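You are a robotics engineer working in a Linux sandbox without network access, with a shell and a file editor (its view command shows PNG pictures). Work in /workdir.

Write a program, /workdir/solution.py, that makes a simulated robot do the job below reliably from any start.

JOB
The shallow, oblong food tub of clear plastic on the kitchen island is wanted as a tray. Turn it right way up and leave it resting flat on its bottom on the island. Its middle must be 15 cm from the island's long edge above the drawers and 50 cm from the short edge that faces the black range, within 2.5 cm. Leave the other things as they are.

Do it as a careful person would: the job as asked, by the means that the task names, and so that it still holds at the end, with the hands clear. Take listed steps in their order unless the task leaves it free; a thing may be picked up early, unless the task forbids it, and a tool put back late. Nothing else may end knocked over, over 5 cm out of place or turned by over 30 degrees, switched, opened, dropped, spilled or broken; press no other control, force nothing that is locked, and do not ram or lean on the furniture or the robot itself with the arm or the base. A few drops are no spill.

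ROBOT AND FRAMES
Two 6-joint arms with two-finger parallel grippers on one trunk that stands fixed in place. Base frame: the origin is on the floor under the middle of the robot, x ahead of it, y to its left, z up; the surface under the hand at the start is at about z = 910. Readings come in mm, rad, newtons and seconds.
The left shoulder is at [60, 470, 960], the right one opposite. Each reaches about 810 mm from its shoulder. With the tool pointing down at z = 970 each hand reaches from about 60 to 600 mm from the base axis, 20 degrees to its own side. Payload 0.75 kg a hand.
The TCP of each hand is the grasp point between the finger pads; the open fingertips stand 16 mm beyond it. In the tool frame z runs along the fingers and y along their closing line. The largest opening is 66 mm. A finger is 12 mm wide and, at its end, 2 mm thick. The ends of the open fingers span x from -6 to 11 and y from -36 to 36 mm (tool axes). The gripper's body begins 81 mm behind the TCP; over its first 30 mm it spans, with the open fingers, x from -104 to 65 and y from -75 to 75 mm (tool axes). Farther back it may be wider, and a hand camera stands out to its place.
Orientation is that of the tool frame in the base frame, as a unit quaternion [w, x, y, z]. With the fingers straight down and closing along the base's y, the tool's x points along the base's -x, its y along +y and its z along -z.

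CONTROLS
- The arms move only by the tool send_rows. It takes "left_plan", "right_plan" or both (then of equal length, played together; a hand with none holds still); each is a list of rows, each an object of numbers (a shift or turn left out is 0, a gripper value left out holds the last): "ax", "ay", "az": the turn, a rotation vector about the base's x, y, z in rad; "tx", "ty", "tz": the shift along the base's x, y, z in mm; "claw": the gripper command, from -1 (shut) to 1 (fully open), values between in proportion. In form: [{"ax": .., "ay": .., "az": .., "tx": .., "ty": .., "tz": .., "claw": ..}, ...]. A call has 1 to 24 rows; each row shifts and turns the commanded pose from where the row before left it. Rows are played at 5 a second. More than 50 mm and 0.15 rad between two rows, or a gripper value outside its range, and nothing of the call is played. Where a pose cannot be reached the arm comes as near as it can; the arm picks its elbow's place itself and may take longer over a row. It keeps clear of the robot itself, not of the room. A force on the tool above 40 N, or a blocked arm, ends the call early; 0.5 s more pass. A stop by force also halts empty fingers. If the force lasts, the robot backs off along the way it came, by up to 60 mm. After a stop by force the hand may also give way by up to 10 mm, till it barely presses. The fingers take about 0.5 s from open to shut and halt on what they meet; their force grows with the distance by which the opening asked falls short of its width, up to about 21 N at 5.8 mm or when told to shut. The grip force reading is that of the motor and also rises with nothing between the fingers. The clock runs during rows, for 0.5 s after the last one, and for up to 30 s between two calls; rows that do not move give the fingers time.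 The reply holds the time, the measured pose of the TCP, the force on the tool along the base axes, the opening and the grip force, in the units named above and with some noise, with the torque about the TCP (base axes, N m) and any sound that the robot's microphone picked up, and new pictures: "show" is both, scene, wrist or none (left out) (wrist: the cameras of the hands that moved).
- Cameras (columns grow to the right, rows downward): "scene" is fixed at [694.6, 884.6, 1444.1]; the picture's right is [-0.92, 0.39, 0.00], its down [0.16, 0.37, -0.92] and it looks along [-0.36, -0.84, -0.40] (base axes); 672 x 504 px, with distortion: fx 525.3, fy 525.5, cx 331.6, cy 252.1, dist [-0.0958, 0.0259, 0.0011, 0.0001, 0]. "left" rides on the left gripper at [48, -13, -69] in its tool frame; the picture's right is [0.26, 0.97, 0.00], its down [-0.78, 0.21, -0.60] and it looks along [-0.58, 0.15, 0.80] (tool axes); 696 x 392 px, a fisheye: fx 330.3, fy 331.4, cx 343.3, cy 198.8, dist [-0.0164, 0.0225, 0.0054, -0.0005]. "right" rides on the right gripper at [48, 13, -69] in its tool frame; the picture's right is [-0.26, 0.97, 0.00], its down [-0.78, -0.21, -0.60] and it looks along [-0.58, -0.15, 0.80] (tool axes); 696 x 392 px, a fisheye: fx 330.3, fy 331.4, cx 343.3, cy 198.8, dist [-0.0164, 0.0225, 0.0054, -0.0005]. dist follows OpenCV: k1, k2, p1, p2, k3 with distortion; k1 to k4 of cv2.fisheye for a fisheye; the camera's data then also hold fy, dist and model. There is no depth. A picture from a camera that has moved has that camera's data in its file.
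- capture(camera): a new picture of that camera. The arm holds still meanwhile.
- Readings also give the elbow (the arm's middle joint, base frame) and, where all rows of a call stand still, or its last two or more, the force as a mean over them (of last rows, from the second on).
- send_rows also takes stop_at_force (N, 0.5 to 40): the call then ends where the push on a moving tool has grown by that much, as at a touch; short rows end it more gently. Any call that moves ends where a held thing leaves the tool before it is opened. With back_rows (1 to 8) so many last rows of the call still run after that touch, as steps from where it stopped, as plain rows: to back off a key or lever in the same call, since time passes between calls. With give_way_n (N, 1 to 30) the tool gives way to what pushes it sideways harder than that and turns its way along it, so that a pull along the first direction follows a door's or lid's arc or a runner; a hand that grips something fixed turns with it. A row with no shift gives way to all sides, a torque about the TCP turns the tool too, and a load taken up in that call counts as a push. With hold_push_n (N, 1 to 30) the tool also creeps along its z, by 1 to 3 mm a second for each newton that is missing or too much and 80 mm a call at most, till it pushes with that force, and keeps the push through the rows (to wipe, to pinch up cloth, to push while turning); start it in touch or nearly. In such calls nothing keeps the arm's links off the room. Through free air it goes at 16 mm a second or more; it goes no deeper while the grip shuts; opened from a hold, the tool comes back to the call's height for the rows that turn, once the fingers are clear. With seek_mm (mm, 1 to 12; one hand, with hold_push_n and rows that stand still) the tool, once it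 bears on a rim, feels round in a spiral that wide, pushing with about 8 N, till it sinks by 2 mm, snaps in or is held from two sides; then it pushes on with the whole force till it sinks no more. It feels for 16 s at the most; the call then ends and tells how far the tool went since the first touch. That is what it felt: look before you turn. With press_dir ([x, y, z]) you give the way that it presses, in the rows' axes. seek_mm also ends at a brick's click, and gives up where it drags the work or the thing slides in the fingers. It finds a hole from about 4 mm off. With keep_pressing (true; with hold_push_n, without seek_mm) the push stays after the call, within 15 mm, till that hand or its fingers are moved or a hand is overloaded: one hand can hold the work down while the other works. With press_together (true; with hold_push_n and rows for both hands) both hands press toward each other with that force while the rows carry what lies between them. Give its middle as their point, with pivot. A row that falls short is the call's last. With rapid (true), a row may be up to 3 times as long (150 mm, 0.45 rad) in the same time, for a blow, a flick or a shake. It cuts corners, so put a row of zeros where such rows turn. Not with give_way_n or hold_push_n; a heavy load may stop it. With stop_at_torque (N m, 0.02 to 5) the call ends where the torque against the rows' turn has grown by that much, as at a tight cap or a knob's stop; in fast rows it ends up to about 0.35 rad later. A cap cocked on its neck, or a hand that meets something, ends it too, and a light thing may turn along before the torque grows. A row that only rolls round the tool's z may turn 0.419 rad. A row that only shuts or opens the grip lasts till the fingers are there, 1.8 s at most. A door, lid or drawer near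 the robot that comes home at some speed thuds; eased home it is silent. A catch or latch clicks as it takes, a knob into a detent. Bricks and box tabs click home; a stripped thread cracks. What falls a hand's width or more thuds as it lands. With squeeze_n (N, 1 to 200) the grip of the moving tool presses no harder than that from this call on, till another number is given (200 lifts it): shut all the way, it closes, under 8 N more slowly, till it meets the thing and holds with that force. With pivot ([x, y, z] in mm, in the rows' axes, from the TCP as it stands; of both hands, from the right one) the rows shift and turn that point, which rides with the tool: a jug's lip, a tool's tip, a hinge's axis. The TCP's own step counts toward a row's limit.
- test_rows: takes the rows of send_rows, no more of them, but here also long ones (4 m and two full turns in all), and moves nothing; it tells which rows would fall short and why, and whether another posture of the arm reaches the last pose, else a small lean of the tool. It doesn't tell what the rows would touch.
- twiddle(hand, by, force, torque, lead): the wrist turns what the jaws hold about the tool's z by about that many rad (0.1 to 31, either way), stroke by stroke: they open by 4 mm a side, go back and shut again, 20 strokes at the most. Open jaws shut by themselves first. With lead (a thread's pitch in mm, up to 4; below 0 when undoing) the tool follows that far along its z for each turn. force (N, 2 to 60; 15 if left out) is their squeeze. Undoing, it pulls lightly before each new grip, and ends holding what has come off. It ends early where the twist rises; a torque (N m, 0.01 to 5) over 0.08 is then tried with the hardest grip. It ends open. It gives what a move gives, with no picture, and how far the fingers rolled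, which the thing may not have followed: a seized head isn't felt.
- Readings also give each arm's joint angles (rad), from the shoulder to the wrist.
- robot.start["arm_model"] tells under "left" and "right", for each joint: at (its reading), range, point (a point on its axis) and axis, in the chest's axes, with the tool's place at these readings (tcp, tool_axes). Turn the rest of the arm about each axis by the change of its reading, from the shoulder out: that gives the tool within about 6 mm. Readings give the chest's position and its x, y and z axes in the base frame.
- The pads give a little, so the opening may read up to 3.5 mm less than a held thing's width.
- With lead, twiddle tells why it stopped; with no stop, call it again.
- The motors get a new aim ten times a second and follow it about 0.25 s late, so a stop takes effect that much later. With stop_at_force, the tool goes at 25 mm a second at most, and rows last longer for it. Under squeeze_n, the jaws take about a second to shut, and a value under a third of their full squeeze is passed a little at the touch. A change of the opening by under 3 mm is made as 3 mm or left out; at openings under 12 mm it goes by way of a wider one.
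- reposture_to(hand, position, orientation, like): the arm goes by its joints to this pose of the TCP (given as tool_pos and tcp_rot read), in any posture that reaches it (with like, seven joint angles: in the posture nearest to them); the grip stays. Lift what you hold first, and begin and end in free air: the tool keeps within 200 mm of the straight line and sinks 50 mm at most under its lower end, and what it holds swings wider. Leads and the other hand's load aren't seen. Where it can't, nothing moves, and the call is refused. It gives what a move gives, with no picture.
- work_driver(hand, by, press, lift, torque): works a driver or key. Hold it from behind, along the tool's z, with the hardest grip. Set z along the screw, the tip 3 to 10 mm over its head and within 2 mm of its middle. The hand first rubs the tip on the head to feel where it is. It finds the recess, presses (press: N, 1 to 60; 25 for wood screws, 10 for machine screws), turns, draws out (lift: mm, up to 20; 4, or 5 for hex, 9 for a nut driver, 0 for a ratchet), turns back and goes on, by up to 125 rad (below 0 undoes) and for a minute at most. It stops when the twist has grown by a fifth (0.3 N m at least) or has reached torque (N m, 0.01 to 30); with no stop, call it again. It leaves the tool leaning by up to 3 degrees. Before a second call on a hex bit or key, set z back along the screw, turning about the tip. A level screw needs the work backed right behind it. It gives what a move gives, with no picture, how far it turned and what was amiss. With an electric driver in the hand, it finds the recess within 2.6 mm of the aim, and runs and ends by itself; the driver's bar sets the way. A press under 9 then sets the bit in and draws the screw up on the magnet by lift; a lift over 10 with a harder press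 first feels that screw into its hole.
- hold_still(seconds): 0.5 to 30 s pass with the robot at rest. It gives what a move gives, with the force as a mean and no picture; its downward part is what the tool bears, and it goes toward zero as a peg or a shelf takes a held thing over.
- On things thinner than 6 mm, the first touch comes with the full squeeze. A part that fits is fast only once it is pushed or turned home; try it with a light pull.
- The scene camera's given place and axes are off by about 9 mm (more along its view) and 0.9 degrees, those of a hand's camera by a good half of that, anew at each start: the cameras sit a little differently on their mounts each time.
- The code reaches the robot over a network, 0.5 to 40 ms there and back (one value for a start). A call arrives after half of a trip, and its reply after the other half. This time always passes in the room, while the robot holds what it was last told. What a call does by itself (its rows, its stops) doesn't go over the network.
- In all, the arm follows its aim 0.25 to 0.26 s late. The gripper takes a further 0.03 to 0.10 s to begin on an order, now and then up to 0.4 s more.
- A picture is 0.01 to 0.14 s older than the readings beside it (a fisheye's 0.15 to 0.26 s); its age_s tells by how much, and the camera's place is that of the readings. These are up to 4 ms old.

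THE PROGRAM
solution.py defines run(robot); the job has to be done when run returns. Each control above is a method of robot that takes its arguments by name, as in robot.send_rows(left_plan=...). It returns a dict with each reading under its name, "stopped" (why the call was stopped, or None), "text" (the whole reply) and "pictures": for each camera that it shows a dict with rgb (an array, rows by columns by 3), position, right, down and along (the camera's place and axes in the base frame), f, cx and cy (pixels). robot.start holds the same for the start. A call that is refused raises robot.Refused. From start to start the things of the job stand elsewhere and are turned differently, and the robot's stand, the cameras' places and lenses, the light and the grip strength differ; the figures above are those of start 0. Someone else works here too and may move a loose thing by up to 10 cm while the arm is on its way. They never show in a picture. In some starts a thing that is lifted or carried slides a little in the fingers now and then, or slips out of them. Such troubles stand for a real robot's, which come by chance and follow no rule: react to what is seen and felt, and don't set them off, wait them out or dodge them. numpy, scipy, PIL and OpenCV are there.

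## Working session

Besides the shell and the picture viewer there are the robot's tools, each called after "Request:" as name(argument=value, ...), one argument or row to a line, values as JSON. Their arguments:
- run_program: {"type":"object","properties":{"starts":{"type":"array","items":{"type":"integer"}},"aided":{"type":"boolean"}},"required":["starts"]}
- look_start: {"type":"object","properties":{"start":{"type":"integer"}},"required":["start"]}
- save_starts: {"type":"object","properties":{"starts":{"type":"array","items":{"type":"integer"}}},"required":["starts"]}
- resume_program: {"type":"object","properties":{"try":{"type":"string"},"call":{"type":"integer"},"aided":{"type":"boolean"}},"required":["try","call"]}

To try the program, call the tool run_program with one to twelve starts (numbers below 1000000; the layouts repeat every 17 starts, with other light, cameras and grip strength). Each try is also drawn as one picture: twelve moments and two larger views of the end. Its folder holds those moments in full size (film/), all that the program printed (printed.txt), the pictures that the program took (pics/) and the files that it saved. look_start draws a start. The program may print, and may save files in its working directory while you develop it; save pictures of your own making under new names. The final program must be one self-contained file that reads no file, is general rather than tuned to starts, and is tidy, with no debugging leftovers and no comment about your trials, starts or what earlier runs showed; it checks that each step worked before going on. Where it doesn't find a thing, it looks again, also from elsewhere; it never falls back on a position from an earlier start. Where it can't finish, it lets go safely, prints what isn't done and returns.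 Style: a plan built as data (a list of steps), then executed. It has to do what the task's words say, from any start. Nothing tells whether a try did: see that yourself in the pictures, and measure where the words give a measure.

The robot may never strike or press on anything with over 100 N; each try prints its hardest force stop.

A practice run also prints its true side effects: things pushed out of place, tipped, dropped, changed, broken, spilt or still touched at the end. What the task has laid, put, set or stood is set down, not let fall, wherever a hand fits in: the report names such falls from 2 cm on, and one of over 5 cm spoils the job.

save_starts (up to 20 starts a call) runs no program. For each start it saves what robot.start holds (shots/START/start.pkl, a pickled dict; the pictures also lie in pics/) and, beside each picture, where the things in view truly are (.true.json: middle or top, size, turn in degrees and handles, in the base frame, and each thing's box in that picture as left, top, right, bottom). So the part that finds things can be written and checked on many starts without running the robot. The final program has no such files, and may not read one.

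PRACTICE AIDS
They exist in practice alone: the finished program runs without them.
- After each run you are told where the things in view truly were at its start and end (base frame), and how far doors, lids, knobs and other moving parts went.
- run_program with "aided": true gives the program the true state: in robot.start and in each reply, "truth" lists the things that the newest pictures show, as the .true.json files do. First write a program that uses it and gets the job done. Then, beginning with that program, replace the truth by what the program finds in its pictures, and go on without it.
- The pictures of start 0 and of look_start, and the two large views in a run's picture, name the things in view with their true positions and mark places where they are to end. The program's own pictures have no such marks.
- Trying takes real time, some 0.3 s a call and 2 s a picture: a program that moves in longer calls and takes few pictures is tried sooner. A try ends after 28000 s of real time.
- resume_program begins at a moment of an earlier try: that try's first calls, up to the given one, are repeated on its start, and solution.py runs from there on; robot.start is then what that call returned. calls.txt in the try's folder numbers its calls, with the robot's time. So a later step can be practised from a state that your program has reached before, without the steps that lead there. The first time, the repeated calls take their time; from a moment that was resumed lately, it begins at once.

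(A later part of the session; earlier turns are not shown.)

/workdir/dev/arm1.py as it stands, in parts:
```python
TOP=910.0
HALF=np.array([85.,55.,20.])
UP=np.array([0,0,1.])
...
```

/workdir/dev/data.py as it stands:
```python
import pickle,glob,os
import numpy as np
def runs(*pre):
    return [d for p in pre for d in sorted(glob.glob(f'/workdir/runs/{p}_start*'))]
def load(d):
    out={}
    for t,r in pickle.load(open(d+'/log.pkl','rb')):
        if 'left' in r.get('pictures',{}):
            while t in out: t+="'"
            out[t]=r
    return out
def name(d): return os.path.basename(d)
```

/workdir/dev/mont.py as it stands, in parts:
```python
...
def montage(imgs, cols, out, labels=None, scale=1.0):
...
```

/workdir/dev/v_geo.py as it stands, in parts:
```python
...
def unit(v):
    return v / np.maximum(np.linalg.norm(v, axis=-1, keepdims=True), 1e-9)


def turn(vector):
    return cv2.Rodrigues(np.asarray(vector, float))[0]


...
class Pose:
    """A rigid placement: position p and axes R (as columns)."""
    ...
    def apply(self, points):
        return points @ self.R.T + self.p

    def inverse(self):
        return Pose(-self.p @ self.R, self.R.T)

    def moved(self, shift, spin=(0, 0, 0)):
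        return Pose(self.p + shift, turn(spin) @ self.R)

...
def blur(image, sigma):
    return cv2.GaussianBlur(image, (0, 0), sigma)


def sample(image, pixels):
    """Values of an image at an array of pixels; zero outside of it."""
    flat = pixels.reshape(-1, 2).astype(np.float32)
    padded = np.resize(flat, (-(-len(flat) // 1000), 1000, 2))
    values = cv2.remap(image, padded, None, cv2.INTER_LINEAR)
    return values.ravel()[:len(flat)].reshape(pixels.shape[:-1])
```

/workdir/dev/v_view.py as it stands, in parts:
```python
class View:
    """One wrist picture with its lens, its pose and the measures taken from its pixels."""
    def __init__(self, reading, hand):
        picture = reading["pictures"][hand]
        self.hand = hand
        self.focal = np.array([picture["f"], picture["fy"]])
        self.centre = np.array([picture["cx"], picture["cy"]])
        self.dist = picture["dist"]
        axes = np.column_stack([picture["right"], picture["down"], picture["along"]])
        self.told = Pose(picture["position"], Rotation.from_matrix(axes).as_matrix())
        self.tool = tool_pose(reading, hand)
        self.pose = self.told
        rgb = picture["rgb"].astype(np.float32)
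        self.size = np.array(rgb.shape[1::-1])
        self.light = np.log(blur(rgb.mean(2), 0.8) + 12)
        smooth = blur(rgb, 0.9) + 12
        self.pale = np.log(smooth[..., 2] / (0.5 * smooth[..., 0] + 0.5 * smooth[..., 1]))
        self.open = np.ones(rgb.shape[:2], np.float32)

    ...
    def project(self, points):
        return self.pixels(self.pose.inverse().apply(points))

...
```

```bash
cd /workdir/dev && cat > v_map.py <<'E'
def grid(*spans):
    """All combinations of evenly spaced values; each span is (middle, reach, step)."""
    axes = [middle + np.arange(-round(reach / step), round(reach / step) + 1) * step
            for middle, reach, step in spans]
    return np.stack(np.meshgrid(*axes, indexing="ij"), -1).reshape(-1, len(axes))


def strung(corners, count):
    """Points along a chain of straight pieces, with the direction of each."""
    corners = np.array(corners, float)
    share = (np.arange(count)[:, None] + 0.5) / count
    points = [a + (b - a) * share for a, b in zip(corners, corners[1:])]
    return np.concatenate(points), np.repeat(unit(np.diff(corners, axis=0)), count, axis=0)


def across(pixels, further):
    """Unit normals in the picture to the curve that runs from pixels to further."""
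    return unit((further - pixels)[..., ::-1] * (1, -1))


FINGER = np.array([(24.5, 45, -38), (9.8, 34, 15), (0.5, 33, 15), (-10, 33, -46)])
FINGER_ROOT = np.array([(-30, 36, -110), (-30, 110, -110), (32, 110, -60), (30, 56, -42)])


def fit_mount(views):
    """The camera's true place on the hand, from where the open fingers show in its pictures."""
    view = views[0]
    told = view.tool.inverse() @ view.told
    warm = np.mean([v.warm for v in views], 0)
    shift = np.zeros(3)
    for reach, step, width in ((14, 2, 5), (3, 0.5, 2)):
        shifts = grid(*[(s, reach, step) for s in shift])
        score = -((shifts / 5) ** 2).sum(1) * 0.002
        for side in (-1, 1):
            points, along = strung(FINGER * (1, side, 1), 14)
            local = (points - told.p - shifts[:, None]) @ told.R
            pixels = view.pixels(local)
            out = across(pixels, view.pixels(local + along @ told.R)) * width * -side
            score += np.tanh((sample(warm, pixels + out) - sample(warm, pixels - out)) / 0.8).mean(1) / 2
        shift = shifts[score.argmax()]
    return told.moved(shift), score.max()


def mask_fingers(view, mount):
    mask = np.zeros(view.size[::-1], np.uint8)
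    for side in (-1, 1):
        outline = np.vstack([FINGER, FINGER_ROOT, FINGER[:1]]) * (1, side, 1)
        pixels = view.pixels(mount.inverse().apply(strung(outline, 25)[0]))
        cv2.fillPoly(mask, [pixels.round().astype(np.int32)], 1)
    rows, columns = np.indices(mask.shape)
    mask[np.hypot(columns - view.centre[0], rows - view.centre[1]) > 1.08 * view.focal[0]] = 1
    return 1 - cv2.dilate(mask, np.ones((11, 11))).astype(np.float32)


PLAN_STEP = 1.5
PLAN = np.dstack(np.meshgrid(np.arange(150, 950, PLAN_STEP), np.arange(-600, 650, PLAN_STEP), TOP))


def speckle(view):
    """The counter's fine pattern as seen from straight above, and where the view shows it."""
    pixels = view.project(PLAN).astype(np.float32)
    light = cv2.remap(view.light, pixels, None, cv2.INTER_LINEAR, borderMode=cv2.BORDER_REPLICATE)
    shown = cv2.remap(view.open, pixels, None, cv2.INTER_NEAREST) > 0
    height = view.pose.p[2] - TOP
    shown &= np.linalg.norm(PLAN[..., :2] - view.pose.p[:2], axis=-1) < 1.5 * height
    fine = blur(light, 0.7) - blur(light, 3)
    return fine / np.sqrt(blur(fine ** 2, 5) + 1e-5), shown.astype(np.uint8)


def match_speckle(a, b, reach, half=16):
    """Pairs of rays, one of each view, that meet the same spot of the counter."""
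    (image_a, shown_a), (image_b, shown_b) = speckle(a), speckle(b)
    usable = cv2.erode(shown_a & shown_b, np.ones((2 * half, 2 * half)))
    margin = half + reach
    pairs = []
    for row, column in np.argwhere(usable[margin:-margin:half, margin:-margin:half]) * half + margin:
        patch = image_a[row - half:row + half + 1, column - half:column + half + 1]
        window = image_b[row - margin:row + margin + 1, column - margin:column + margin + 1]
        likeness = cv2.matchTemplate(window, patch, cv2.TM_CCOEFF_NORMED)
        _, best, _, (i, j) = cv2.minMaxLoc(likeness)
        if best > 0.42 and 0 < i < 2 * reach and 0 < j < 2 * reach:
            sides = np.array([likeness[j, i - 1:i + 2], likeness[j - 1:j + 2, i]])
            peak = (i, j) + (sides[:, 0] - sides[:, 2]) / (2 * sides @ (1, -2, 1) - 1e-9)
            pairs.append([PLAN[row, column], PLAN[row, column] + [*(peak - reach) * PLAN_STEP, 0]])
    pairs = np.array(pairs).reshape(-1, 2, 3)
    if len(pairs) >= 8:
        _, agree = cv2.estimateAffine2D(pairs[:, 0, :2].copy(), pairs[:, 1, :2].copy(),
                                        ransacReprojThreshold=1 + reach / 8)
        pairs = pairs[agree.ravel() > 0]
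    return [unit(view.pose.inverse().apply(pairs[:, k])) for k, view in enumerate((a, b))]


def on_top(pose, rays):
    directions = rays @ pose.R.T
    return pose.p + directions * ((TOP - pose.p[2]) / directions[:, 2:])


def speckle_misfit(pose_a, pose_b, rays_a, rays_b):
    return ((unit(pose_b.inverse().apply(on_top(pose_a, rays_a))) - rays_b) / 0.002).ravel()
E
sed -i 's|        self.open = np.ones|        self.warm = np.log(np.maximum(smooth @ np.float32([1, 0, -0.5]), 8))\n        self.open = np.ones|' v_view.py
cat > t4.py <<'E'
for f in('v_geo','v_view','v_map'): exec(open(f+'.py').read())
from data import *; from mont import *
import time
ims=[]
for d in runs('005','006','007'):
    L=load(d); V={t:View(L[t],'left') for t in('v2','v1','v3','v4','v5','v9')}
    t0=time.time()
    mount,sc=fit_mount([V['v2'],V['v1']]); m=mask_fingers(V['v1'],mount)
    for v in V.values(): v.open=m; v.pose=v.tool@mount
    t1=time.time()
    n=[len(match_speckle(V['v1'],V[t],40)[0]) for t in('v2','v3','v4','v5','v9')]
    print(name(d),mount.p.round(1),round(sc,2),n,round(t1-t0,2),round(time.time()-t1,2))
    im=L['v1']['pictures']['left']['rgb'][:,:,::-1].copy(); im[cv2.morphologyEx(m,cv2.MORPH_GRADIENT,np.ones((2,2)))>0]=(0,255,0); ims.append(im)
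montage(ims[:6],3,'m.png',scale=.8)
E
python3 t4.py
```

```text
005_start0 [ 46.5 -16.7 -63.2] 0.57 [129, 99, 47, 24, 129] 0.08 0.74
005_start13 [ 54.3 -12.7 -77.9] 0.48 [146, 85, 48, 28, 125] 0.11 0.68
005_start7 [ 54.2  -6.6 -70.8] 0.74 [152, 88, 15, 6, 145] 0.07 0.67
006_start1 [ 45.4 -10.1 -68.4] 0.66 [119, 107, 40, 18, 109] 0.07 0.64
006_start10 [ 53.2 -13.  -72.8] 0.68 [158, 93, 58, 32, 146] 0.08 0.59
006_start11 [ 50.9  -7.1 -61.9] 0.64 [152, 103, 40, 20, 143] 0.09 0.58
006_start12 [ 49.4 -13.4 -80.3] 0.64 [125, 106, 45, 26, 122] 0.07 0.58
006_start14 [ 43.4 -15.5 -66.7] 0.57 [108, 88, 46, 23, 95] 0.07 0.56
006_start2 [ 46.3  -8.9 -73.1] 0.7 [131, 112, 44, 22, 113] 0.06 0.59
006_start3 [ 48.8 -11.6 -69.8] 0.74 [142, 102, 40, 18, 128] 0.06 0.6
006_start4 [ 47.8 -10.8 -72.3] 0.75 [121, 97, 42, 25, 109] 0.06 0.59
006_start5 [ 46.1  -9.  -69.3] 0.7 [130, 98, 39, 22, 117] 0.07 0.6
006_start6 [ 46.8 -11.5 -73.1] 0.64 [118, 99, 43, 20, 104] 0.07 0.61
006_start8 [ 50.1 -12.7 -70.3] 0.67 [128, 89, 33, 18, 104] 0.07 0.6
006_start9 [ 48.7 -12.7 -68.3] 0.6 [152, 99, 26, 13, 147] 0.07 0.65
007_start101 [ 52.7 -13.6 -74.6] 0.59 [143, 99, 43, 19, 125] 0.06 0.56
007_start1010 [ 53.2 -14.7 -72.7] 0.59 [150, 97, 17, 9, 142] 0.07 0.61
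007_start15 [ 49.9  -9.2 -67.4] 0.62 [131, 86, 47, 27, 110] 0.07 0.65
007_start16 [ 55.7 -13.1 -73.7] 0.61 [154, 104, 52, 26, 150] 0.08 0.63
007_start202 [ 42.7  -5.  -57.9] 0.6 [145, 99, 50, 28, 143] 0.07 0.62
007_start303 [ 44.3 -10.6 -62.7] 0.6 [131, 96, 40, 21, 111] 0.09 0.62
007_start404 [ 45.  -20.2 -68.9] 0.49 [126, 93, 55, 26, 97] 0.09 0.55
007_start505 [ 45.8 -11.  -62.1] 0.57 [152, 111, 43, 21, 143] 0.08 0.61
007_start606 [ 52.6  -5.6 -68.5] 0.72 [153, 106, 39, 20, 137] 0.09 0.65
007_start707 [ 45.5 -13.  -67.7] 0.65 [132, 99, 53, 26, 98] 0.08 0.62
007_start808 [ 50.1  -8.7 -73.4] 0.73 [149, 99, 20, 9, 144] 0.07 0.67
007_start909 [ 48.  -14.9 -80.4] 0.63 [94, 92, 41, 28, 96] 0.07 0.64
```

View /workdir/dev/m.png

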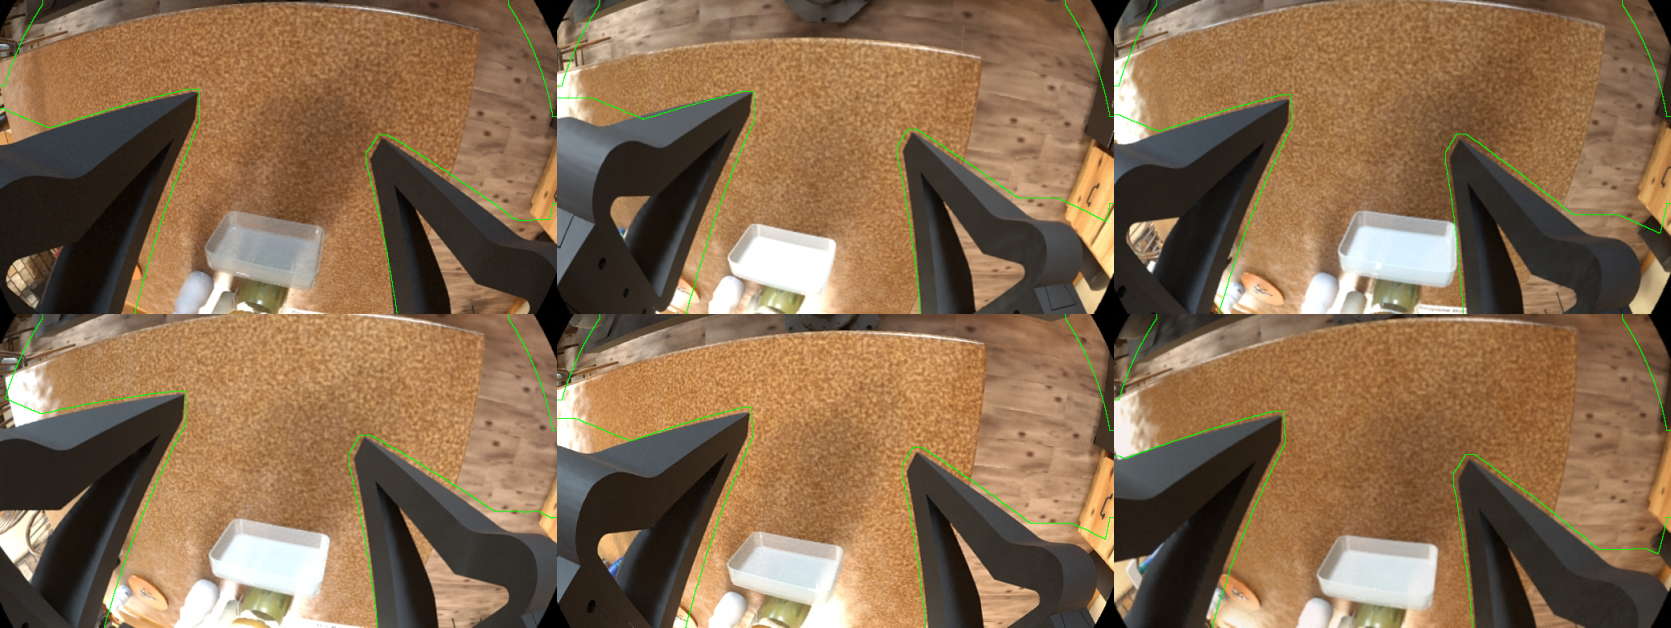

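```bash
cd /workdir/dev && cat > v_isl.py <<'E'
def bare(view, pixels):
    """1 where the pixels have the counter's colour, 0 where they are paler."""
    return np.clip((view.counter + 0.22 - sample(view.pale, pixels)) / 0.12, 0, 1)


def edge_support(views, points, inward, width):
    """How much like the rim of the counter each row of points looks, from 0 to 1."""
    support, seen = 0, 0
    for view in views:
        outer, inner, deep = (view.project(points + inward * d) for d in (-width, width, width + 14))
        shown = sample(view.open, outer) * sample(view.open, deep)
        step = np.tanh((sample(view.pale, outer) - sample(view.pale, inner)) / 0.2)
        support = support + (shown * step * bare(view, deep)).sum(-1)
        seen = seen + shown.sum(-1)
    return support / (seen + 10)


def find_island(views):
    """The island's near left corner, with x pointing into the top, and the support of both edges."""
    corner, yaw = np.array([300.0, 450.0, TOP]), 0.0
    for yaws, reach, step, width in ((grid((0, 0.3, 0.015)), 200, 4, 7), (grid((0, 0.016, 0.002)), 10, 0.5, 3)):
        offsets = grid((0, reach, step))
        found = []
        for tried in yaw + yaws[:, 0]:
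            x, y, _ = turn(UP * tried).T
            near = corner + offsets[:, None] * x - np.linspace(30, 750, 60)[:, None] * y
            left = corner + offsets[:, None] * y + np.linspace(20, 420, 40)[:, None] * x
            a, b = edge_support(views, near, x, width), edge_support(views, left, -y, width)
            found.append((a.max() + b.max(), min(a.max(), b.max()), tried,
                          corner + offsets[a.argmax()] * x + offsets[b.argmax()] * y))
        _, support, yaw, corner = max(found, key=lambda f: f[0])
    return Pose(corner, turn(UP * yaw)), support
E
cat > v_tub.py <<'E'
CORNER_RADIUS = 13.0


def tub_edges():
    """Points on the tub's edges: place, direction, normals of the two faces, and length stood for."""
    angles = np.radians([q + a for q in (0, 90, 180, 270) for a in (15, 45, 75)])
    radial = np.column_stack([np.cos(angles), np.sin(angles), 0 * angles])
    ring = np.sign(radial) * (HALF - CORNER_RADIUS) + radial * CORNER_RADIUS * 1.03
    pieces = np.roll(ring, -1, 0) - ring
    normals = np.cross(unit(pieces), UP)
    edges = []
    for k, (start, piece) in enumerate(zip(ring, pieces)):
        length = np.linalg.norm(piece)
        count = int(np.ceil(length / 16))
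        for share, side in itertools.product((np.arange(count) + 0.5) / count, (-1, 1)):
            edges.append((start + piece * share + side * HALF * UP, unit(piece), normals[k], side * UP,
                          length / count))
        edges += [(start + z * UP, UP, normals[k - 1], normals[k], 20) for z in (-10, 10)]
    return [np.array(column, np.float32) for column in zip(*edges)]


EDGES = tub_edges()
RESTS = {"flat": np.eye(3), "on a long side": turn(-X * np.pi / 2), "on an end": turn(Y * np.pi / 2)}


def outline_support(views, axes, centres, width):
    """How well the pictures show a pale tub with these axes at each of the centres, up to 1."""
    points, along, first, second = (part @ axes.T.astype(np.float32) for part in EDGES[:4])
    support, seen, whole = np.zeros((3, len(centres)))
    for view in views:
        sight = (centres - view.pose.p).astype(np.float32)[:, None] + points
        k, e = np.nonzero((sight * first).sum(-1) * (sight * second).sum(-1) < 0)
        sight = sight[k, e]
        out = np.cross(along[e], sight)
        length = EDGES[4][e] * np.linalg.norm(out, axis=-1) / (sight ** 2).sum(-1)
        out = unit(out) * np.sign((out * (first + second)[e]).sum(-1, keepdims=True))
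        out *= np.maximum(width, np.linalg.norm(sight, axis=-1, keepdims=True) * 1.5 / view.focal[0])
        outer, inner = (view.pixels((sight + side * out) @ view.pose.R) for side in (1, -1))
        shown = sample(view.open, outer) * sample(view.open, inner)
        step = np.tanh((sample(view.pale, inner) - sample(view.pale, outer)) / 0.25) - 0.3 * bare(view, inner)
        for total, values in ((support, shown * step), (seen, shown), (whole, 1)):
            total += np.bincount(k, length * values, len(centres))
    return support / np.maximum(0.8 * seen + 0.2 * whole, 1e-6)


Fit = namedtuple("Fit", "support rest yaw centre")


def best_fit(views, rest, yaws, places, width):
    centres = np.column_stack([places, np.full(len(places), TOP + np.abs(RESTS[rest][2]) @ HALF)])
    support = np.array([outline_support(views, turn(UP * yaw) @ RESTS[rest], centres, width) for yaw in yaws])
    return [Fit(support[:, k].max(), rest, yaws[support[:, k].argmax()], centres[k])
            for k in np.argsort(-support.max(0))]


def refine_fit(views, fit, stages=((12, 4, 0.15, 0.05), (4.5, 1.5, 0.045, 0.015), (1.5, 0.5, 0.015, 0.005))):
    for reach, step, yaw_reach, yaw_step in stages:
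        places = grid((fit.centre[0], reach, step), (fit.centre[1], reach, step))
        fit = best_fit(views, fit.rest, grid((fit.yaw, yaw_reach, yaw_step))[:, 0], places, max(step, 1.5))[0]
    return fit


def search_tub(views, places):
    """The best fitting way for the tub to rest at about one of the places."""
    fits = []
    for rest, axes in RESTS.items():
        centres = np.column_stack([places, np.full(len(places), TOP + np.abs(axes[2]) @ HALF)])
        shown = np.array([sample(v.open, v.project(centres)) for v in views])
        empty = np.array([bare(v, v.project(centres)) for v in views])
        likely = (shown.max(0) > 0.5) & ((shown * empty).max(0) < 0.5)
        if not likely.any():
            continue
        peaks = []
        for fit in best_fit(views, rest, np.arange(0, np.pi, np.pi / 16), places[likely], 9):
            if all(np.linalg.norm(fit.centre - other.centre) > 40 for other in peaks):
                peaks.append(fit)
            if len(peaks) == 3:
                break
        fits += [refine_fit(views, fit) for fit in peaks]
    return sorted(fits, key=lambda fit: -fit.support)


def opening_side(views, tub):
    """Above 0 if the tub opens along its z, below if the other way: one layer is less pale than two."""
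    spots = grid((0, 75, 5), (0, 45, 5), (0, 0, 1))
    weighted, weight = 0, 1e-6
    for view in views:
        eye = tub.inverse().apply(view.pose.p)
        paleness = []
        for side in (1, -1):
            points = spots + side * HALF * UP
            sight = points - eye
            through_other = points - sight * (2 * side * HALF[2] / (sight[:, 2:] + 1e-6))
            pixels = view.project(tub.apply(points))
            only = (np.abs(through_other[:, :2]) > HALF[:2] + 4).any(1) & (sample(view.open, pixels) > 0.9)
            paleness.append(sample(view.pale, pixels[only]))
        count = min(map(len, paleness))
        if count >= 8:
            weighted += count * (np.median(paleness[1]) - np.median(paleness[0]))
            weight += count
    return weighted / weight
E
cat > t5.py <<'E'
for f in('v_geo','v_view','v_map','v_isl','v_tub'): exec(open(f+'.py').read())
from data import *; from mont import *
import time,pickle
def adjust(V,links):
    base=[v.tool@mount for v in V]
    def poses(x): return [b.moved(e[:3],e[3:]) for b,e in zip(base,x.reshape(-1,6))]
    def res(x):
        P=poses(x); e=x.reshape(-1,6)
        return np.concatenate([(e[:,:3]/6).ravel(),(e[:,3:]/0.06).ravel()]+[speckle_misfit(P[i],P[j],*r) for (i,j),r in links.items()])
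    s=least_squares(res,np.zeros(6*len(V)),loss='soft_l1',x_scale=np.tile([1,1,1,.003,.003,.003],len(V)))
    for v,p in zip(V,poses(s.x)): v.pose=p
    return np.sqrt(np.mean(s.fun[6*len(V):]**2))
OUT={}
for d in runs('005','006','007'):
    L=load(d); tags=('v1','v2','v3','v4','v5','v9'); V=[View(L[t],'left') for t in tags]
    mount,sc=fit_mount(V[:2]); m=mask_fingers(V[0],mount)
    for v in V:
        v.open=m; v.pose=v.tool@mount
    prs=[(0,1),(0,2),(2,3),(3,4),(1,5),(1,2)]
    for reach in(40,5):
        links={(i,j):match_speckle(V[i],V[j],reach) for i,j in prs}; rms=adjust(V,links)
    for k,v in enumerate(V):
        rays=np.vstack([r[ij.index(k)] for ij,r in links.items() if k in ij]); v.counter=np.median(sample(blur(v.pale,4),v.pixels(rays)))
    t0=time.time(); isl,sup=find_island(V[:2]); t1=time.time()
    c=np.array(L['start']['truth'][0]['centre']); T=[t for t in L['v9']['truth'] if 'tub' in t['name']][0]
    places=grid((560,300,10),(0,450,10))
    fits=search_tub(V[:2],places); t2=time.time(); f=fits[0]
    g=refine_fit(V[2:4],f); e=search_tub(V[5:],places)
    rel=lambda f:isl.inverse().apply(f.centre)[:2]
    tub=lambda f:Pose(f.centre,turn(UP*f.yaw)@RESTS[f.rest])
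    print(name(d)[4:],f'{rms:.2f} isl',(isl.p-c-[-357,270,-55])[:2].round(),f'{np.degrees(np.arctan2(isl.R[1,0],isl.R[0,0])):.1f} {sup:.2f}|',f.rest[:9],f'{f.support:.2f} {fits[1].support:.2f}',(rel(f)-[357,-270]).round(),f'{opening_side(V[:2],tub(f)):.2f}|{g.support:.2f}',(rel(g)-[357,-270]).round(),f'{opening_side(V[2:4],tub(g)):.2f}|',
      e[0].rest[:9],f'{e[0].support:.2f} {e[1].support:.2f}',(rel(e[0])-(T['centre']-c)[:2]-[357,-270]).round(),f'{opening_side(V[5:],tub(e[0])):.2f}',f'{t2-t1:.1f}s')
    OUT[name(d)]=dict(tags=tags,cam=[(v.pose.p,v.pose.R) for v in V],tool=[(v.tool.p,v.tool.R) for v in V],mount=(mount.p,mount.R),isl=(isl.p,isl.R),tub=g.centre,tubyaw=g.yaw,true=c)
pickle.dump(OUT,open('poses.pkl','wb'))
E
python3 t5.py
```

```text
start0 0.20 isl [17. -2.] -1.5 0.51| on a long 0.64 0.48 [-13.   5.] 0.06|0.74 [-12.   4.] 0.07| flat 0.81 0.42 [-10.   2.] 0.02 1.9s
start13 0.27 isl [9. 3.] -0.4 0.51| on a long 0.60 0.43 [-9.  0.] 0.04|0.87 [-8.  1.] 0.04| on a long 0.48 0.41 [-18.  31.] -0.08 2.5sTraceback (most recent call last):
  File "/workdir/dev/t5.py", line 31, in <module>
    print(name(d)[4:],f'{rms:.2f} isl',(isl.p-c-[-357,270,-55])[:2].round(),f'{np.degrees(np.arctan2(isl.R[1,0],isl.R[0,0])):.1f} {sup:.2f}|',f.rest[:9],f'{f.support:.2f} {fits[1].support:.2f}',(rel(f)-[357,-270]).round(),f'{opening_side(V[:2],tub(f)):.2f}|{g.support:.2f}',(rel(g)-[357,-270]).round(),f'{opening_side(V[2:4],tub(g)):.2f}|',
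                                                                                                                                                                                                                                 ~~~~~~~~~~~~^^^^^^^^^^^^^^
  File "<string>", line 96, in opening_side
  File "<string>", line 62, in sample
cv2.error: OpenCV(4.12.0) /io/opencv/modules/imgproc/src/imgwarp.cpp:1703: error: (-215:Assertion failed) !_map1.empty() in function 'remap'
```

```bash
cd /workdir/dev; ls -la; wc -l *.py; cat v_geo.py v_view.py v_map.py
```

```text
total 11348
drwxr-xr-x 2 agent agent    4096 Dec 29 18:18 .
drwxr-xr-x 7 agent agent    4096 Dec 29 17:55 ..
-rw-r--r-- 1 agent agent    2349 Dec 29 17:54 arm0.py
-rw-r--r-- 1 agent agent    4586 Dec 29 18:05 arm1.py
-rw-r--r-- 1 agent agent    2044 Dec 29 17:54 base.py
-rw-r--r-- 1 agent agent     372 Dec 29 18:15 data.py
-rw-r--r-- 1 agent agent    1631 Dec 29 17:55 e1.py
-rw-r--r-- 1 agent agent    2028 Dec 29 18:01 e2.py
-rw-r--r-- 1 agent agent    2855 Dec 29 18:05 e3.py
-rw-r--r-- 1 agent agent     735 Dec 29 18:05 fake.py
-rw-r--r-- 1 agent agent    1764 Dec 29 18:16 fing.py
-rw-r--r-- 1 agent agent 1793700 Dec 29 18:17 m.png
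-rw-r--r-- 1 agent agent 3540476 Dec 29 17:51 m0.png
-rw-r--r-- 1 agent agent 3555462 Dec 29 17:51 m1.png
-rw-r--r-- 1 agent agent  632793 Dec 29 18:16 m2.png
-rw-r--r-- 1 agent agent     693 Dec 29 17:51 mont.py
-rw-r--r-- 1 agent agent     434 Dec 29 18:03 showlog.py
-rw-r--r-- 1 agent agent     866 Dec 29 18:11 slide.py
-rw-r--r-- 1 agent agent     714 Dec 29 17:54 t1.py
-rw-r--r-- 1 agent agent     881 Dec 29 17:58 t2.py
-rw-r--r-- 1 agent agent     581 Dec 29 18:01 t3.py
-rw-r--r-- 1 agent agent     753 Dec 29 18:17 t4.py
-rw-r--r-- 1 agent agent    2405 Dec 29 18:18 t5.py
-rw-r--r-- 1 agent agent    1752 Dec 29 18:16 v_geo.py
-rw-r--r-- 1 agent agent    1744 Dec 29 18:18 v_isl.py
-rw-r--r-- 1 agent agent    4854 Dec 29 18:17 v_map.py
-rw-r--r-- 1 agent agent    5126 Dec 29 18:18 v_tub.py
-rw-r--r-- 1 agent agent    1968 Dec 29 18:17 v_view.py
-rw-r--r-- 1 agent agent    1286 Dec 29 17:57 vis.py
-rw-r--r-- 1 agent agent 1970442 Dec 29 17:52 z.png
   41 arm0.py
   80 arm1.py
   43 base.py
   12 data.py
   32 e1.py
   37 e2.py
   55 e3.py
   14 fake.py
   28 fing.py
   12 mont.py
    7 showlog.py
   14 slide.py
   14 t1.py
   21 t2.py
    9 t3.py
   14 t4.py
   34 t5.py
   63 v_geo.py
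   32 v_isl.py
   99 v_map.py
  101 v_tub.py
   40 v_view.py
   24 vis.py
  826 total
import itertools
from collections import namedtuple

import cv2
import numpy as np
from scipy.optimize import least_squares
from scipy.spatial.transform import Rotation

TOP = 910.0
HALF = np.array([85.0, 55.0, 20.0])
X, Y, UP = np.eye(3)


def unit(v):
    return v / np.maximum(np.linalg.norm(v, axis=-1, keepdims=True), 1e-9)


def turn(vector):
    return cv2.Rodrigues(np.asarray(vector, float))[0]


def turn_vector(matrix):
    return Rotation.from_matrix(matrix).as_rotvec()


class Pose:
    """A rigid placement: position p and axes R (as columns)."""

    def __init__(self, p=(0, 0, 0), R=np.eye(3)):
        self.p, self.R = np.array(p, float), R

    def __matmul__(self, other):
        return Pose(self.apply(other.p), self.R @ other.R)

    def apply(self, points):
        return points @ self.R.T + self.p

    def inverse(self):
        return Pose(-self.p @ self.R, self.R.T)

    def moved(self, shift, spin=(0, 0, 0)):
        return Pose(self.p + shift, turn(spin) @ self.R)

    def to(self, other):
        """The shift and the turn that lead from this pose to the other."""
        return other.p - self.p, turn_vector(other.R @ self.R.T)


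def tool_pose(reading, hand):
    w, x, y, z = reading[hand + "_tcp_rot"]
    return Pose(reading[hand + "_tool_pos"], Rotation.from_quat([x, y, z, w]).as_matrix())


def blur(image, sigma):
    return cv2.GaussianBlur(image, (0, 0), sigma)


def sample(image, pixels):
    """Values of an image at an array of pixels; zero outside of it."""
    flat = pixels.reshape(-1, 2).astype(np.float32)
    padded = np.resize(flat, (-(-len(flat) // 1000), 1000, 2))
    values = cv2.remap(image, padded, None, cv2.INTER_LINEAR)
    return values.ravel()[:len(flat)].reshape(pixels.shape[:-1])
class View:
    """One wrist picture with its lens, its pose and the measures taken from its pixels."""

    def __init__(self, reading, hand):
        picture = reading["pictures"][hand]
        self.hand = hand
        self.focal = np.array([picture["f"], picture["fy"]])
        self.centre = np.array([picture["cx"], picture["cy"]])
        self.dist = picture["dist"]
        axes = np.column_stack([picture["right"], picture["down"], picture["along"]])
        self.told = Pose(picture["position"], Rotation.from_matrix(axes).as_matrix())
        self.tool = tool_pose(reading, hand)
        self.pose = self.told
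        rgb = picture["rgb"].astype(np.float32)
        self.size = np.array(rgb.shape[1::-1])
        self.light = np.log(blur(rgb.mean(2), 0.8) + 12)
        smooth = blur(rgb, 0.9) + 12
        self.pale = np.log(smooth[..., 2] / (0.5 * smooth[..., 0] + 0.5 * smooth[..., 1]))
        self.warm = np.log(np.maximum(smooth @ np.float32([1, 0, -0.5]), 8))
        self.open = np.ones(rgb.shape[:2], np.float32)

    def _radius(self, angle):
        return angle * np.polyval([*self.dist[3::-1], 1], angle ** 2)

    def pixels(self, local):
        """Pixels of points given in the camera's own frame."""
        off = np.maximum(np.hypot(local[..., 0], local[..., 1]), 1e-9)
        angle = np.minimum(np.arctan2(off, local[..., 2]), 1.6)
        return local[..., :2] * (self._radius(angle) / off)[..., None] * self.focal + self.centre

    def project(self, points):
        return self.pixels(self.pose.inverse().apply(points))

    def rays(self, pixels):
        """Unit rays, in the camera's own frame, through pixels."""
        flat = (pixels - self.centre) / self.focal
        radius = np.maximum(np.linalg.norm(flat, axis=-1, keepdims=True), 1e-9)
        table = np.linspace(0, 1.6, 1600)
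        angle = np.interp(radius, self._radius(table), table)
        return np.concatenate([flat / radius * np.sin(angle), np.cos(angle)], -1)
def grid(*spans):
    """All combinations of evenly spaced values; each span is (middle, reach, step)."""
    axes = [middle + np.arange(-round(reach / step), round(reach / step) + 1) * step
            for middle, reach, step in spans]
    return np.stack(np.meshgrid(*axes, indexing="ij"), -1).reshape(-1, len(axes))


def strung(corners, count):
    """Points along a chain of straight pieces, with the direction of each."""
    corners = np.array(corners, float)
    share = (np.arange(count)[:, None] + 0.5) / count
    points = [a + (b - a) * share for a, b in zip(corners, corners[1:])]
    return np.concatenate(points), np.repeat(unit(np.diff(corners, axis=0)), count, axis=0)


def across(pixels, further):
    """Unit normals in the picture to the curve that runs from pixels to further."""
    return unit((further - pixels)[..., ::-1] * (1, -1))


FINGER = np.array([(24.5, 45, -38), (9.8, 34, 15), (0.5, 33, 15), (-10, 33, -46)])
FINGER_ROOT = np.array([(-30, 36, -110), (-30, 110, -110), (32, 110, -60), (30, 56, -42)])


def fit_mount(views):
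    """The camera's true place on the hand, from where the open fingers show in its pictures."""
    view = views[0]
    told = view.tool.inverse() @ view.told
    warm = np.mean([v.warm for v in views], 0)
    shift = np.zeros(3)
    for reach, step, width in ((14, 2, 5), (3, 0.5, 2)):
        shifts = grid(*[(s, reach, step) for s in shift])
        score = -((shifts / 5) ** 2).sum(1) * 0.002
        for side in (-1, 1):
            points, along = strung(FINGER * (1, side, 1), 14)
            local = (points - told.p - shifts[:, None]) @ told.R
            pixels = view.pixels(local)
            out = across(pixels, view.pixels(local + along @ told.R)) * width * -side
            score += np.tanh((sample(warm, pixels + out) - sample(warm, pixels - out)) / 0.8).mean(1) / 2
        shift = shifts[score.argmax()]
    return told.moved(shift), score.max()


def mask_fingers(view, mount):
    mask = np.zeros(view.size[::-1], np.uint8)
    for side in (-1, 1):
        outline = np.vstack([FINGER, FINGER_ROOT, FINGER[:1]]) * (1, side, 1)
        pixels = view.pixels(mount.inverse().apply(strung(outline, 25)[0]))
        cv2.fillPoly(mask, [pixels.round().astype(np.int32)], 1)
    rows, columns = np.indices(mask.shape)
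    mask[np.hypot(columns - view.centre[0], rows - view.centre[1]) > 1.08 * view.focal[0]] = 1
    return 1 - cv2.dilate(mask, np.ones((11, 11))).astype(np.float32)


PLAN_STEP = 1.5
PLAN = np.dstack(np.meshgrid(np.arange(150, 950, PLAN_STEP), np.arange(-600, 650, PLAN_STEP), TOP))


def speckle(view):
    """The counter's fine pattern as seen from straight above, and where the view shows it."""
    pixels = view.project(PLAN).astype(np.float32)
    light = cv2.remap(view.light, pixels, None, cv2.INTER_LINEAR, borderMode=cv2.BORDER_REPLICATE)
    shown = cv2.remap(view.open, pixels, None, cv2.INTER_NEAREST) > 0
    height = view.pose.p[2] - TOP
    shown &= np.linalg.norm(PLAN[..., :2] - view.pose.p[:2], axis=-1) < 1.5 * height
    fine = blur(light, 0.7) - blur(light, 3)
    return fine / np.sqrt(blur(fine ** 2, 5) + 1e-5), shown.astype(np.uint8)


def match_speckle(a, b, reach, half=16):
    """Pairs of rays, one of each view, that meet the same spot of the counter."""
    (image_a, shown_a), (image_b, shown_b) = speckle(a), speckle(b)
    usable = cv2.erode(shown_a & shown_b, np.ones((2 * half, 2 * half)))
    margin = half + reach
    pairs = []
    for row, column in np.argwhere(usable[margin:-margin:half, margin:-margin:half]) * half + margin:
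        patch = image_a[row - half:row + half + 1, column - half:column + half + 1]
        window = image_b[row - margin:row + margin + 1, column - margin:column + margin + 1]
        likeness = cv2.matchTemplate(window, patch, cv2.TM_CCOEFF_NORMED)
        _, best, _, (i, j) = cv2.minMaxLoc(likeness)
        if best > 0.42 and 0 < i < 2 * reach and 0 < j < 2 * reach:
            sides = np.array([likeness[j, i - 1:i + 2], likeness[j - 1:j + 2, i]])
            peak = (i, j) + (sides[:, 0] - sides[:, 2]) / (2 * sides @ (1, -2, 1) - 1e-9)
            pairs.append([PLAN[row, column], PLAN[row, column] + [*(peak - reach) * PLAN_STEP, 0]])
    pairs = np.array(pairs).reshape(-1, 2, 3)
    if len(pairs) >= 8:
        _, agree = cv2.estimateAffine2D(pairs[:, 0, :2].copy(), pairs[:, 1, :2].copy(),
                                        ransacReprojThreshold=1 + reach / 8)
        pairs = pairs[agree.ravel() > 0]
    return [unit(view.pose.inverse().apply(pairs[:, k])) for k, view in enumerate((a, b))]


def on_top(pose, rays):
    directions = rays @ pose.R.T
    return pose.p + directions * ((TOP - pose.p[2]) / directions[:, 2:])


def speckle_misfit(pose_a, pose_b, rays_a, rays_b):
    return ((unit(pose_b.inverse().apply(on_top(pose_a, rays_a))) - rays_b) / 0.002).ravel()
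```

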